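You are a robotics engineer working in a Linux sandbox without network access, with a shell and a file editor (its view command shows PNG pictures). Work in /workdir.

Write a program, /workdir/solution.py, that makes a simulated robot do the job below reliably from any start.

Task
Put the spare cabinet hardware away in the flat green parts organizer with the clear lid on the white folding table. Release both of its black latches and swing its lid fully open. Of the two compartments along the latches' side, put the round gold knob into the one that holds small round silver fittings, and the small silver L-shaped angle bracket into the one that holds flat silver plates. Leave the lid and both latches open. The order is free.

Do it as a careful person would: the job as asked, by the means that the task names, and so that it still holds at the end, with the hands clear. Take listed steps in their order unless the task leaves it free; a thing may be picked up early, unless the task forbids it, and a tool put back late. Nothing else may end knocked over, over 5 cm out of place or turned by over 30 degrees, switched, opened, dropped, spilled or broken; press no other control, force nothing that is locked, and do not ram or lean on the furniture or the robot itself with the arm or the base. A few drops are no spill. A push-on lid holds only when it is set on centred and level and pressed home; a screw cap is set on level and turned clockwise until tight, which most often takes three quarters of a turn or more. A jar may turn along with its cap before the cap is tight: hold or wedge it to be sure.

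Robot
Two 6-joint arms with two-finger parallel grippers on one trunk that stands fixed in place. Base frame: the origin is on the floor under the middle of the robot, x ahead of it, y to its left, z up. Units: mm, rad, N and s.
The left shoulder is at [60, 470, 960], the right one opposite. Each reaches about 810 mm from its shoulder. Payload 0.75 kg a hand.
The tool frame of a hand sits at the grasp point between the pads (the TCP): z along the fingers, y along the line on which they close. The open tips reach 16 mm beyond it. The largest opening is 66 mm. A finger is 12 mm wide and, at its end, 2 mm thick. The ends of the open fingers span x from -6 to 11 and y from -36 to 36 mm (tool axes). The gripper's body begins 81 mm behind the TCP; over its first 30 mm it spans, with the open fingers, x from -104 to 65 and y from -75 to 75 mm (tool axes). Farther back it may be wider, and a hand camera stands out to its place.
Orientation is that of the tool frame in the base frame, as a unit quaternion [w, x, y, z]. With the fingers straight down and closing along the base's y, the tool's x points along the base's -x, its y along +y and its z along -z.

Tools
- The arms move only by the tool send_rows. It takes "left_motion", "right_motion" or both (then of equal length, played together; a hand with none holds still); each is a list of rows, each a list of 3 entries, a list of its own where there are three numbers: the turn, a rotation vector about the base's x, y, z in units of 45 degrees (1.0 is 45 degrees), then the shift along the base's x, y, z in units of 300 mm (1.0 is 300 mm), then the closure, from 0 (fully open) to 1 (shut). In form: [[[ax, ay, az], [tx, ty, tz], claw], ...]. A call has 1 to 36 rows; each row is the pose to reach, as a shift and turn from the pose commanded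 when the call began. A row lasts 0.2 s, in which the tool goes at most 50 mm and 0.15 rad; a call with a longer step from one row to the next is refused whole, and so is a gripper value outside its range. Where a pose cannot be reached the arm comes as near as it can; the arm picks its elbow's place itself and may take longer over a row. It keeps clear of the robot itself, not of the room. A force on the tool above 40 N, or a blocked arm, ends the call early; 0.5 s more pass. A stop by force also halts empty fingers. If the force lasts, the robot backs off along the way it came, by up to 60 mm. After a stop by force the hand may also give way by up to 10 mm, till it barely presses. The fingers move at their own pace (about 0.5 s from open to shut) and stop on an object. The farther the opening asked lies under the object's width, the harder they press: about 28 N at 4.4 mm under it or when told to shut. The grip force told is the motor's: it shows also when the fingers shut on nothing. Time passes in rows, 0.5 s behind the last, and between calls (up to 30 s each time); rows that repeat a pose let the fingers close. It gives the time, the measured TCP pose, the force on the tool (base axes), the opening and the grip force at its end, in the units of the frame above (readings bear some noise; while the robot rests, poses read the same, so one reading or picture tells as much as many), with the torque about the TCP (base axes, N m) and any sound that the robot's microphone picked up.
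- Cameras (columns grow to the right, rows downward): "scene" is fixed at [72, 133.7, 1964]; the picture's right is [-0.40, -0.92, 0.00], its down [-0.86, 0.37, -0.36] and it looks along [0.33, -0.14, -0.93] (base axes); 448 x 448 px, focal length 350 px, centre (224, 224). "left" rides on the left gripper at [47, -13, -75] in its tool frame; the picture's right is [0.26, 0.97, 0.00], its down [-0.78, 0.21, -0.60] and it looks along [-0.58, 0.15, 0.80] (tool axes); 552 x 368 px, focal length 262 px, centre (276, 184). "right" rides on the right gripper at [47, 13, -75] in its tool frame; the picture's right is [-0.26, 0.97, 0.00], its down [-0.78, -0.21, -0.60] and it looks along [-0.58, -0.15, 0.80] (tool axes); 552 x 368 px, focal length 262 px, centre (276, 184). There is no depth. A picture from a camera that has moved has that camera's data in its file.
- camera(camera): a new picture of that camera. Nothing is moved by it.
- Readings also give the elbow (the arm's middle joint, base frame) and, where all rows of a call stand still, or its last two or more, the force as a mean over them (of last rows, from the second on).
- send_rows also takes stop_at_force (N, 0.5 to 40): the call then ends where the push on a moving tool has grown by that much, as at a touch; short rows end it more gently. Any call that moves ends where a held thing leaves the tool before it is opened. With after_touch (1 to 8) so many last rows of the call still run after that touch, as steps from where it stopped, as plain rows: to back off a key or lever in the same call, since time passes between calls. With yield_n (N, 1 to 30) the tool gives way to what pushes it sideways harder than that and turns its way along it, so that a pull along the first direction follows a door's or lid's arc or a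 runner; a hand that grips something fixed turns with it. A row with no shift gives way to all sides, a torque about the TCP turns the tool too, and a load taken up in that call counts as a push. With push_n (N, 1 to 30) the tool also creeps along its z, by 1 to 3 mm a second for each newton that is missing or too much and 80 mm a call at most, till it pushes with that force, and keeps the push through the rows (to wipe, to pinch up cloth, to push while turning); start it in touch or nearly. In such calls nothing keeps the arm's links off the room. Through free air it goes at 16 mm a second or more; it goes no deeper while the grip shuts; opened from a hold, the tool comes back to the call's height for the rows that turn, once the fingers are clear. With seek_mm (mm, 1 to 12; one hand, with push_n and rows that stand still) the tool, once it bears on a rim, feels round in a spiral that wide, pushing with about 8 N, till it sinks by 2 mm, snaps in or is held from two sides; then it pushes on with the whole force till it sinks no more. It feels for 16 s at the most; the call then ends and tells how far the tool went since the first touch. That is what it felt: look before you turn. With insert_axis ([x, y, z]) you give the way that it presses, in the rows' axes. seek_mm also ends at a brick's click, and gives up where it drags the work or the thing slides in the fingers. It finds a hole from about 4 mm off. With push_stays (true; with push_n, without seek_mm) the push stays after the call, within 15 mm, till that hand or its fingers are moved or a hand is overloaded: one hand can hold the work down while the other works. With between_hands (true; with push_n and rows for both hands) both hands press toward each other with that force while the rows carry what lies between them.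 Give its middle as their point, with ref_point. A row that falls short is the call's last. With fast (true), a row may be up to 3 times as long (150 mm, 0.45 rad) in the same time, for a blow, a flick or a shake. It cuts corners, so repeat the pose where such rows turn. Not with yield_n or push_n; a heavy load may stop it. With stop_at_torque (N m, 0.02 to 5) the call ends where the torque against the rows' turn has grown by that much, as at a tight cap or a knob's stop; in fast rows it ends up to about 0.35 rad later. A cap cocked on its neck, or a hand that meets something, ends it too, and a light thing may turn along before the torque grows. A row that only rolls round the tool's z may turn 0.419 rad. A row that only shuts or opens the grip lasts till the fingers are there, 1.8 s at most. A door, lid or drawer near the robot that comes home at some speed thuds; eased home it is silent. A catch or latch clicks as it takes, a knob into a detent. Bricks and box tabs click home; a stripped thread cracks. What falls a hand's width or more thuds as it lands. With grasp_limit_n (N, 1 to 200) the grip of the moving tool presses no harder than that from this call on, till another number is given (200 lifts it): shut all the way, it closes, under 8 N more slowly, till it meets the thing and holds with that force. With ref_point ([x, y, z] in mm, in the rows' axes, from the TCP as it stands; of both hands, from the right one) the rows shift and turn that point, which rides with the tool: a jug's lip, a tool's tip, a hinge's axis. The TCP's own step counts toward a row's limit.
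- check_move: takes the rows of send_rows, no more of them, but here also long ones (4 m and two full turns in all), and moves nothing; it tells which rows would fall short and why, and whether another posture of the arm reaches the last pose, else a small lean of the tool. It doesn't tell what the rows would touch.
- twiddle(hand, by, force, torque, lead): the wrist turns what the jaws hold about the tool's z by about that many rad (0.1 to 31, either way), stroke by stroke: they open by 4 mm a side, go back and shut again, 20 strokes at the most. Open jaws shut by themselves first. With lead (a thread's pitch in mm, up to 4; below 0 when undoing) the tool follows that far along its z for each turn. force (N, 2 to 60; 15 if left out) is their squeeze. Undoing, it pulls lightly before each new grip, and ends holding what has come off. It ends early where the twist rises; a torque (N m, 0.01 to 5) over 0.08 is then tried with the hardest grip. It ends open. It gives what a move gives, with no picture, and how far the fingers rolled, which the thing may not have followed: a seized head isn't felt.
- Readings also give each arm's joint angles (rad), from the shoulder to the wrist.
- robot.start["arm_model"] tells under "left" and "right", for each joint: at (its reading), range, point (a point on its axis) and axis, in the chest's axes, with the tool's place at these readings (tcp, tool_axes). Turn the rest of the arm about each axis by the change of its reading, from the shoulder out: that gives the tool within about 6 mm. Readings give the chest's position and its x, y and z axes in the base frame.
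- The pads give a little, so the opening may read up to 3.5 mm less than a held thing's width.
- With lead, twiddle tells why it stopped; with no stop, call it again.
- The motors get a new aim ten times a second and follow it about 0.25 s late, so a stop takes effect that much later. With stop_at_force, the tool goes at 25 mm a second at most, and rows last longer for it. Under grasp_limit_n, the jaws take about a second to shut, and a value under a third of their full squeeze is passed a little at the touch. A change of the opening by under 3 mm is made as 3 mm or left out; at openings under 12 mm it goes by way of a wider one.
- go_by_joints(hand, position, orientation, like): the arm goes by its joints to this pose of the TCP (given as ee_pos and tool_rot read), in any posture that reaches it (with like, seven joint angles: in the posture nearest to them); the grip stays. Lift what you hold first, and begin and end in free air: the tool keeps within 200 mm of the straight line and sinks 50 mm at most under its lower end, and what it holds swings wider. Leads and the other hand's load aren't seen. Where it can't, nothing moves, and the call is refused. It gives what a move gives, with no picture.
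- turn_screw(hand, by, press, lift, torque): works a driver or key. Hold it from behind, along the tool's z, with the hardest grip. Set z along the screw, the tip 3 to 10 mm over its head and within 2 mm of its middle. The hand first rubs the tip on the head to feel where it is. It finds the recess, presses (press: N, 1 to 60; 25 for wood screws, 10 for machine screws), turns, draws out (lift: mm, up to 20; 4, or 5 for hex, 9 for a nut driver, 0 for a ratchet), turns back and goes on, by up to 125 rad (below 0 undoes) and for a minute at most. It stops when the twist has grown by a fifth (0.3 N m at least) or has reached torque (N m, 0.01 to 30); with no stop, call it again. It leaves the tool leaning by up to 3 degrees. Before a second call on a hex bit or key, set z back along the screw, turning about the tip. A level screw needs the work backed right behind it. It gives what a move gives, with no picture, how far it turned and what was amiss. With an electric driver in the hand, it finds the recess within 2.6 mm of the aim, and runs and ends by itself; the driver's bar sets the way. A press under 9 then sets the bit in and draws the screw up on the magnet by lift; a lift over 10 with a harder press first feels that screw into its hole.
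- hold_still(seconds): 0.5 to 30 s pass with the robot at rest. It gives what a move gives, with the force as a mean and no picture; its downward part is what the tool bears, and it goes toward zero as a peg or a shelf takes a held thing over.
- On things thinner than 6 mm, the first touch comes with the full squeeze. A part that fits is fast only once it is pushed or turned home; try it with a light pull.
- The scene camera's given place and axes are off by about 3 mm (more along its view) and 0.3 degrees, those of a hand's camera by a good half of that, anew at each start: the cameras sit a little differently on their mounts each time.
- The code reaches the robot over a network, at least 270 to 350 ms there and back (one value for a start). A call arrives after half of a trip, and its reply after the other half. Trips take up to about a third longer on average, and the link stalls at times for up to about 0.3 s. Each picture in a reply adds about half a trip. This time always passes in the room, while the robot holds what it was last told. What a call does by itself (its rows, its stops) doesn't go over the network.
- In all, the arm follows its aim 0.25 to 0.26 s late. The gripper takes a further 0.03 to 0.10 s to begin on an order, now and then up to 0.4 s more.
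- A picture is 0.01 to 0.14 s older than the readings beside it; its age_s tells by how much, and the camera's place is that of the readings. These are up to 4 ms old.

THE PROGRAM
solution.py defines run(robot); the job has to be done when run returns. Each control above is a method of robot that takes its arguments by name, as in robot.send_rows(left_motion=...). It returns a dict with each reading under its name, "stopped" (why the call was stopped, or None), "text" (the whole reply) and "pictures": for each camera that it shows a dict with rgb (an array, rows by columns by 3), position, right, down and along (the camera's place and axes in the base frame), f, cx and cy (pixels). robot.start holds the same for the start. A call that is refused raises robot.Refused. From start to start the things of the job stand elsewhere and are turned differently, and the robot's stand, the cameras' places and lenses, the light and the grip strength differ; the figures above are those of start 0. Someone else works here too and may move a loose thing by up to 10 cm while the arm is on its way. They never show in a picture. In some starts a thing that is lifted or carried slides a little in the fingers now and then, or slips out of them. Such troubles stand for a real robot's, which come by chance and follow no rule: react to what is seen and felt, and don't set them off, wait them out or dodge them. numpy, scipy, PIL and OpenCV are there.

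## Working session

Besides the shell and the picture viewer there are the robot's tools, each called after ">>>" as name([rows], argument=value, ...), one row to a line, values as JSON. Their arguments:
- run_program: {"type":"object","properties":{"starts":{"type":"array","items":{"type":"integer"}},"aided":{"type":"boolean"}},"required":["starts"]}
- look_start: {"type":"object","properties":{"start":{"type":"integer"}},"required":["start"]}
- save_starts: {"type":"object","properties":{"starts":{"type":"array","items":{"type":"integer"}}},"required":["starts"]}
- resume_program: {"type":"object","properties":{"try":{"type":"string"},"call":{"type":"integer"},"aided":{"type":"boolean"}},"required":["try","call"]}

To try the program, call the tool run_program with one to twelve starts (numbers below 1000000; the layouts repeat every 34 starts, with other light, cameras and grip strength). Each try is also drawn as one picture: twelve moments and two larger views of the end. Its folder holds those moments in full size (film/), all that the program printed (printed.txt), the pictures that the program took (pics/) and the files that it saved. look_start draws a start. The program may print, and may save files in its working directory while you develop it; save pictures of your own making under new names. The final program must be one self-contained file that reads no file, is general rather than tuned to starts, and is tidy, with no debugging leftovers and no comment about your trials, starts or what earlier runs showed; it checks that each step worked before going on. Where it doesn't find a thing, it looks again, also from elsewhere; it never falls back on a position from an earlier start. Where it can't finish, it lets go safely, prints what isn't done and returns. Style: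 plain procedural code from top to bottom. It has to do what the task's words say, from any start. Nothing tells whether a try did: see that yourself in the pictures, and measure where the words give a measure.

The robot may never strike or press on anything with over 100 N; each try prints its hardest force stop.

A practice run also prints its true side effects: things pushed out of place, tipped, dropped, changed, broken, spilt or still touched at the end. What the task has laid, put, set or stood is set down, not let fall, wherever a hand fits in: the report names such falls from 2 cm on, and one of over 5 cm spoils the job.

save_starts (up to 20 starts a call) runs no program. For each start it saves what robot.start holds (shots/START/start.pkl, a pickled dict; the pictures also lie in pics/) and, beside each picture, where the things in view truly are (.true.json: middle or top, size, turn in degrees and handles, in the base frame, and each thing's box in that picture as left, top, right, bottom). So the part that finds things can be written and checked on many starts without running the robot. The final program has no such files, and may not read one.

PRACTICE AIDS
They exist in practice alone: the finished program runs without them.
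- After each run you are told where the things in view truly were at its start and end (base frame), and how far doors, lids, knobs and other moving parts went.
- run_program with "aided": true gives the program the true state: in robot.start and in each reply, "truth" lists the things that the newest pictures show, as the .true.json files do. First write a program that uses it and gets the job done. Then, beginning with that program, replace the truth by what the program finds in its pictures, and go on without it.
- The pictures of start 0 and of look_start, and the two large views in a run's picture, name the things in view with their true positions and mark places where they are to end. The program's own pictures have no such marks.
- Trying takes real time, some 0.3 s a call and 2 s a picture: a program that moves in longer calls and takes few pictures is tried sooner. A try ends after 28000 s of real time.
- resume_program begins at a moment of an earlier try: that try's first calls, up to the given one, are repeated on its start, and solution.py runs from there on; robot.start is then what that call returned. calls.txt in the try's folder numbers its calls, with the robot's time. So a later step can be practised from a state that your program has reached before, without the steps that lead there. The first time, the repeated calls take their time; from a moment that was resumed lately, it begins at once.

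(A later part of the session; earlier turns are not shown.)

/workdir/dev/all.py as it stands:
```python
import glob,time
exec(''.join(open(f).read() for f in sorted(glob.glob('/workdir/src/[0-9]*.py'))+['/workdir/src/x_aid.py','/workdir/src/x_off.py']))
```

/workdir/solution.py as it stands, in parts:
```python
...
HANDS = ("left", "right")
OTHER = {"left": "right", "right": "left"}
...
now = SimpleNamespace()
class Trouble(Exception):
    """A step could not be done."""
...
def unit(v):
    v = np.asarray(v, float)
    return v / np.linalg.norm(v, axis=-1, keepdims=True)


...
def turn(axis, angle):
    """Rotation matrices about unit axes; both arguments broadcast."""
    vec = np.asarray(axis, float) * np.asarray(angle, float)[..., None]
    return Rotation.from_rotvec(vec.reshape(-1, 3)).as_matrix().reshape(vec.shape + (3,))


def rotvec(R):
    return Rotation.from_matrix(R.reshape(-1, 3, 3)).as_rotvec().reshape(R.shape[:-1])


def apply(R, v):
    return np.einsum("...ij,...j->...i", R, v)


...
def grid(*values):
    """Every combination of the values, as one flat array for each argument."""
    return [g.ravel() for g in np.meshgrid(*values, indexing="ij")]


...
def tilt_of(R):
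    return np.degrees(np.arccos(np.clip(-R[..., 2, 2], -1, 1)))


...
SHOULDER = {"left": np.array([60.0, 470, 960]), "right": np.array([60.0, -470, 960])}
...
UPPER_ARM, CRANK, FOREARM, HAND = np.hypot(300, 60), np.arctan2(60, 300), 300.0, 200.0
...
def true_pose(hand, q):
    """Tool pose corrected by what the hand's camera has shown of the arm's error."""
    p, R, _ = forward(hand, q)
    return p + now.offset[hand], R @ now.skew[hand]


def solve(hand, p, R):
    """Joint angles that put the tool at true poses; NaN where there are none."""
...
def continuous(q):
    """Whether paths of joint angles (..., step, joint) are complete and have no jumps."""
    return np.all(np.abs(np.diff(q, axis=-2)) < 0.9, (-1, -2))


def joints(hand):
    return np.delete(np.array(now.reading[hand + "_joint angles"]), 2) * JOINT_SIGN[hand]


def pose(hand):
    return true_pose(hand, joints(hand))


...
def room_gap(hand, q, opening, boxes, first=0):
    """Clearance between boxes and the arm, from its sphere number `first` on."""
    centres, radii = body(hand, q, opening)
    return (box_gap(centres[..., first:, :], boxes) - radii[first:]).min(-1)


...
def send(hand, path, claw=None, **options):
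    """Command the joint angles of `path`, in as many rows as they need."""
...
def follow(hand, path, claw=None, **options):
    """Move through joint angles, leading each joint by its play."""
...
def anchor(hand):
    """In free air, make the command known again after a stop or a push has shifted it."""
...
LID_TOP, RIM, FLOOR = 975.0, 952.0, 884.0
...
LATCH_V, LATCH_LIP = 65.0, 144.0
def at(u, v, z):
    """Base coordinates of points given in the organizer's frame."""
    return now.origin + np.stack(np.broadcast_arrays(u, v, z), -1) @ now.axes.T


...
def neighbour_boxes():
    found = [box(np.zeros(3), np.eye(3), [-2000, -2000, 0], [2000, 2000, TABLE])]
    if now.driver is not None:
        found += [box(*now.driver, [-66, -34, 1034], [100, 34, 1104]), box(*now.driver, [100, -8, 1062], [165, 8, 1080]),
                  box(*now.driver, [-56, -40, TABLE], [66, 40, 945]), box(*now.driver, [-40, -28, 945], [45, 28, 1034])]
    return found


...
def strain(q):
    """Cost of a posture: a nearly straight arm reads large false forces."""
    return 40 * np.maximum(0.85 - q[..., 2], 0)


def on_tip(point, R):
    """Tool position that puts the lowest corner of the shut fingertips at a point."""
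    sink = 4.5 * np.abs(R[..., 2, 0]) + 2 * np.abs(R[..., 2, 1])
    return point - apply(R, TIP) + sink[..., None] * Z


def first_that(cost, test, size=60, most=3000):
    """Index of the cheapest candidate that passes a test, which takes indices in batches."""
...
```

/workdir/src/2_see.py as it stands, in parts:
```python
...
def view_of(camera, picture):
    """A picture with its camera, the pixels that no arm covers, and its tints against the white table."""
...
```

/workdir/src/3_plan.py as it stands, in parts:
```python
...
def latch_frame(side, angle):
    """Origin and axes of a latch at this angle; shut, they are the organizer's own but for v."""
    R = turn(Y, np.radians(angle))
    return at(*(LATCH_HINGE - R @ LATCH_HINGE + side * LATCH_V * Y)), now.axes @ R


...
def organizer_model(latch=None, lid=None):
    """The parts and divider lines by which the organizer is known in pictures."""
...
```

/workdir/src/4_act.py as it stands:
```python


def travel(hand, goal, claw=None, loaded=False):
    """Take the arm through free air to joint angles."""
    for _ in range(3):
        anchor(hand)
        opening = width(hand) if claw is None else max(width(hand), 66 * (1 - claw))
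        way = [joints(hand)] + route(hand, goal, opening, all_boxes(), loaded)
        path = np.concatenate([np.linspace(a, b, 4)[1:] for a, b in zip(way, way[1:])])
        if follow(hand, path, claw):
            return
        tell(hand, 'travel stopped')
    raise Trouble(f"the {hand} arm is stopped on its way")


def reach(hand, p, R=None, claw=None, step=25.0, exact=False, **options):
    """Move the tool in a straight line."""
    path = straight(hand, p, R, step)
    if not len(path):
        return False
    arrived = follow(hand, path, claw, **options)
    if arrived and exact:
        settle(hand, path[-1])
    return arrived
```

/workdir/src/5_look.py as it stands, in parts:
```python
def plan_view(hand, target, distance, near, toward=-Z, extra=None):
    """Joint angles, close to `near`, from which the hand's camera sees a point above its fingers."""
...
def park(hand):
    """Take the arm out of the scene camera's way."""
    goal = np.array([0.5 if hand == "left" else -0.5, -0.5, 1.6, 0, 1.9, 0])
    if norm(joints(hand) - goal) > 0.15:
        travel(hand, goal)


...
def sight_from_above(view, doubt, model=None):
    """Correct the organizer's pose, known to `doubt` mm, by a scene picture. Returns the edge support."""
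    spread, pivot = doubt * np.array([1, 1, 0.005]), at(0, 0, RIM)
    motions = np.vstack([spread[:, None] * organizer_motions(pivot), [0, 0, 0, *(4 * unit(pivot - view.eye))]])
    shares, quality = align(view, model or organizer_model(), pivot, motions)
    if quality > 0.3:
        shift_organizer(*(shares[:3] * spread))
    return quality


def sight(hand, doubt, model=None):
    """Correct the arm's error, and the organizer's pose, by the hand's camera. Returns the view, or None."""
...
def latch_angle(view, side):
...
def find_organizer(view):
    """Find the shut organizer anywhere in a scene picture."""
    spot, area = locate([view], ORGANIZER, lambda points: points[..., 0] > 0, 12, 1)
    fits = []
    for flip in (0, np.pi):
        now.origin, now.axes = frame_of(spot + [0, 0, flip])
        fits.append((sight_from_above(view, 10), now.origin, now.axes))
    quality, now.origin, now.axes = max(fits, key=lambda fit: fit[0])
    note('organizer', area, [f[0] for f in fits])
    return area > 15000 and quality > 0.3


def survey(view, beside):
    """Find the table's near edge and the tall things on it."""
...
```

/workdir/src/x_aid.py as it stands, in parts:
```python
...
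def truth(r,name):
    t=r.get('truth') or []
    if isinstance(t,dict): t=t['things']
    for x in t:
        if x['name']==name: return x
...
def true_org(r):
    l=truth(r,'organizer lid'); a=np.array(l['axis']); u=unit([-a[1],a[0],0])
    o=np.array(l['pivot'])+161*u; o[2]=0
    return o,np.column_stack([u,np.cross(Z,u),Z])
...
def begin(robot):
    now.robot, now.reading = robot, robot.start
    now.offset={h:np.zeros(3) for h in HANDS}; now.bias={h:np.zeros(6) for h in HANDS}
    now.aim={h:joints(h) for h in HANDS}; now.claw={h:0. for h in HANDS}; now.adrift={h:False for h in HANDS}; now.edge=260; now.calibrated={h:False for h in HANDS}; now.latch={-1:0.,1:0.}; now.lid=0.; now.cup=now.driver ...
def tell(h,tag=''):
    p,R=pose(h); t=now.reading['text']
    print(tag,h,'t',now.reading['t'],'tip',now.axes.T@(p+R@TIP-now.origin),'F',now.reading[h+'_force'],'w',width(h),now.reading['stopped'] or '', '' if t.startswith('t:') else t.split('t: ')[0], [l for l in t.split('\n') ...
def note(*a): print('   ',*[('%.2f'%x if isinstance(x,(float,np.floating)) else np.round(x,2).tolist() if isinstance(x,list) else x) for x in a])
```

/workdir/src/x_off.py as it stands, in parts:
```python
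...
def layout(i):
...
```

```bash
cd /workdir; sed -i 's/if quality > 0.3:/if quality > 0.45:/; s/return area > 15000 and quality > 0.3/return area > 15000 and quality > 0.5/' src/5_look.py
cat > src/6_latch.py <<'E'


# ---------------------------------------------------------------- the latches

def calibrate(hand):
    """Learn a hand's error from a wide view of the organizer, once."""
    for distance in (300, 240, 360):
        if now.calibrated[hand]:
            return
        goal = plan_view(hand, at(110, 0, LID_TOP), distance, joints(hand))
        if goal is not None:
            travel(hand, goal, 0)
            sight(hand, 1)
    if not now.calibrated[hand]:
        raise Trouble(f"the {hand} hand's camera doesn't find the organizer")


def behind_lip(side, way, R):
    """Tool position with the fingertips on the lid, just behind a latch's hook."""
    return on_tip(at(LATCH_LIP, side * LATCH_V, LID_TOP) - 15 * way / (way @ now.axes[:, 0])[..., None], R)


def plan_spread(hand, side):
    """A tool attitude whose fingers open along the latch's way, the outer one a little off the lid."""
    heading, tilt, sense = grid(np.arange(-30, 31, 7.5), np.arange(-55, 56, 5), [0, 1])
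    way = apply(turn(Z, np.radians(heading)), now.axes[:, 0])
    R = np.stack([np.cross(way, -Z), way, 0 * way - Z], -1) @ turn(Z, np.pi * sense)
    R = turn(np.cross(way, Z), np.radians(3)) @ turn(way, np.radians(tilt)) @ R
    p = behind_lip(side, way, R)
    q = solve(hand, np.stack([p + 40 * Z, p - 15 * Z, p + 45 * way - 15 * Z], 1), R[:, None])
    cost = 0.4 * np.abs(tilt) + 0.02 * heading ** 2 + strain(q).max(1) + 2 * np.abs(q[:, 0, 5] - joints(hand)[5])
    cost[~continuous(q)] = np.inf
    k = first_that(cost, lambda i: room_gap(hand, q[i], 60, neighbour_boxes()).min(1) > 12)
    return None if k is None else SimpleNamespace(cost=cost[k], hand=hand, R=R[k], way=way[k])


def over_latch(plan, side):
    """Look at a latch from above it, and note how far it is open."""
    hand = plan.hand
    goal = solve(hand, behind_lip(side, plan.way, plan.R) + 40 * Z, plan.R)
    travel(hand, goal, 0)
    parts, ridges = organizer_model({-side: now.latch[-side]})
    view = sight(hand, 6, (parts, ridges))
    if view is None:
        return False
    now.latch[side], quality = latch_angle(view, side)
    note('latch', side, now.latch[side], quality)
    sight(hand, 3)
    return True


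def spread(plan, side, push):
    """Bear on the lid with one finger and push the latch off with the other by opening the hand."""
    hand, pressing = plan.hand, dict(push_n=push, push_stays=True, insert_axis=[0, 0, -1])
    reach(hand, behind_lip(side, plan.way, plan.R) + 5 * Z, plan.R, claw=1 - 14 / 66, exact=True)
    tell(hand, 'set')
    send(hand, [now.aim[hand]] * 7, **pressing)
    tell(hand, 'pressed')
    p, R = true_pose(hand, now.aim[hand])
    for opening, shift in ((30, 8), (44, 13), (60, 18)):
        swung = turn(unit(np.cross(R[:, 2], plan.way)), shift / 400) @ R
        goal = solve(hand, p + HAND * (swung - R)[:, 2] + shift / 2 * plan.way, swung)
        done = send(hand, [goal] * 3, claw=1 - opening / 66, **pressing)
        tell(hand, 'lean %.1f' % np.degrees(pose(hand)[1][2, 1] * np.sign(plan.way @ plan.R[:, 1])))
        spy(hand)
        if not done:
            break
    rise(hand, 60)


def flatten(plan, side):
    """Press a latch that stands partly open out and down to its stop."""
    hand, angles = plan.hand, np.linspace(now.latch[side], 72, 5)
    points = np.array([origin + axes @ [151, 0, 978] for origin, axes in (latch_frame(side, a) for a in angles)])
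    path = on_tip(points, plan.R)
    reach(hand, path[0] + 10 * Z, plan.R, claw=1, exact=True)
    follow(hand, solve(hand, path - np.linspace(2, 10, 5)[:, None] * Z, plan.R))
    tell(hand, 'flat')
    spy(hand)
    rise(hand, 50)
E
cat >> src/4_act.py <<'E'


def rise(hand, height):
    """Lift the tool off what it touches; after a push its command lies deep."""
    level = pose(hand)[0][2] + height
    for _ in range(3):
        p, R = true_pose(hand, now.aim[hand])
        lack = level - pose(hand)[0][2]
        if lack < 0.4 * height:
            break
        inward = unit((SHOULDER[hand] - p) * [1, 1, 0])
        goals = solve(hand, p + (lack + 10) * Z + np.arange(0, 60, 10)[:, None] * inward, R)
        send(hand, goals[np.isfinite(goals[:, 0])][:1])
    anchor(hand)
E
cat >> src/x_aid.py <<'E'
def spy(c='left'):
    if 'truth' not in now.robot.start: return
    r=now.robot.camera(camera=c); out=[]
    for x in r['truth']:
        if x['name'].startswith('organizer ') and 'now' in x: out.append('%s %.0f'%(x['name'][10:],x['now']))
    if truth(r,'organizer lid'):
        o,A=true_org(r); out+=['moved',(o-now.true0[0])@now.true0[1][:,:2],'%.1f'%np.degrees(rotvec(A@now.true0[1].T)[2])]
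    print('      TRUE',*out)
def start_up(robot):
    begin(robot)
    if 'truth' in robot.start: now.true0=true_org(robot.start)
    V={c:view_of(c,p) for c,p in robot.start['pictures'].items()}
    find_organizer(V['scene']); survey(V['scene'],V['left'])
E
cat > dev/e15.py <<'E'

def run(robot):
    start_up(robot)
    for side in (1,-1):
        ps=[p for p in (plan_spread(h,side) for h in HANDS) if p]
        if not ps: print('no plan'); continue
        plan=min(ps,key=lambda p:p.cost); h=plan.hand
        print('side',side,h,'cost %.0f tilt %.0f'%(plan.cost,tilt_of(plan.R)))
        park(OTHER[h]); calibrate(h); plan=plan_spread(h,side)
        over_latch(plan,side); spread(plan,side,19)
        over_latch(plan,side)
        if now.latch[side]>10:
            flatten(plan,side); over_latch(plan,side)
E
cat > mk <<'E'
#!/bin/bash
cd /workdir; cat src/[0-9]*.py src/x_aid.py dev/$1.py > solution.py; python -c "import ast;ast.parse(open('/workdir/solution.py').read())"
E
chmod +x mk; ./mk e15; python - <<'E'
exec(open('/workdir/dev/all.py').read())
for i in range(34):
    layout(i); o=[i]
    for side in (1,-1):
        for h in HANDS:
            p=plan_spread(h,side); o.append('   --   ' if p is None else '%s %2.0f/%2.0f'%(h[0],p.cost,tilt_of(p.R)))
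    print(*o)
E
```

```text
0 l  9/15 r 24/40 l 19/40 r 35/55
1 l  4/ 6 r 20/40 l 15/30 r 30/55
2 l 17/35 r 17/35 l 29/55 r 27/50
3 l 27/55 r 34/45    --    r 28/50
4 l 25/55 r 25/55 l 12/25 r 17/25
5 l 15/30 r 17/35 l 25/50 r 30/55
6 l  1/ 3 r 11/25 l  1/ 3 r 24/55
7    --    r 23/40 l 50/55 r  3/ 3
8    --    r 29/40 l 50/55 r  9/15
9 l 13/25 r 21/45 l 23/45 r 40/55
10    --    r  2/ 3 l 21/45 r  2/ 3
11 l 37/55 r 14/25 l 25/45 r  2/ 3
12 l  3/ 6 r 12/25 l  1/ 3 r 25/55
13    --    r 35/55    --    r 15/20
14 l  2/ 3 r 37/55 l 14/30 r 54/55
15 l 19/40 r  1/ 3 l  6/10 r  3/ 6
16 l 13/25 r 27/50 l 23/50 r 61/55
17 l 27/45 r  9/20 l 25/45 r 22/50
18 l  1/ 3 r 16/25 l  1/ 3 r 25/55
19 l  2/ 3 r 33/50 l 10/15 r 46/55
20 l 32/55 r  2/ 3 l 13/30 r  1/ 3
21 l 11/20 r 29/55 l 21/45 r 48/55
22    --    r 33/50    --    r 13/25
23 l 23/55 r  2/ 3 l 10/20 r  1/ 3
24    --    r 39/55 l 57/55 r 19/30
25 l 20/45 r  1/ 3 l  8/15 r  1/ 3
26    --    r 27/40    --       --   
27 l  6/10 r 45/55 l 16/35    --   
28    --       --    l 48/55 r 13/25
29 l  3/ 3 r 17/35 l  9/15 r 30/55
30 l  5/ 6 r 26/50 l 15/30    --   
31 l  8/15 r 42/55 l 21/45    --   
32 l  2/ 3 r 28/50 l 13/25 r 48/55
33 l 20/45 r  1/ 3 l  8/15 r  1/ 3
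```

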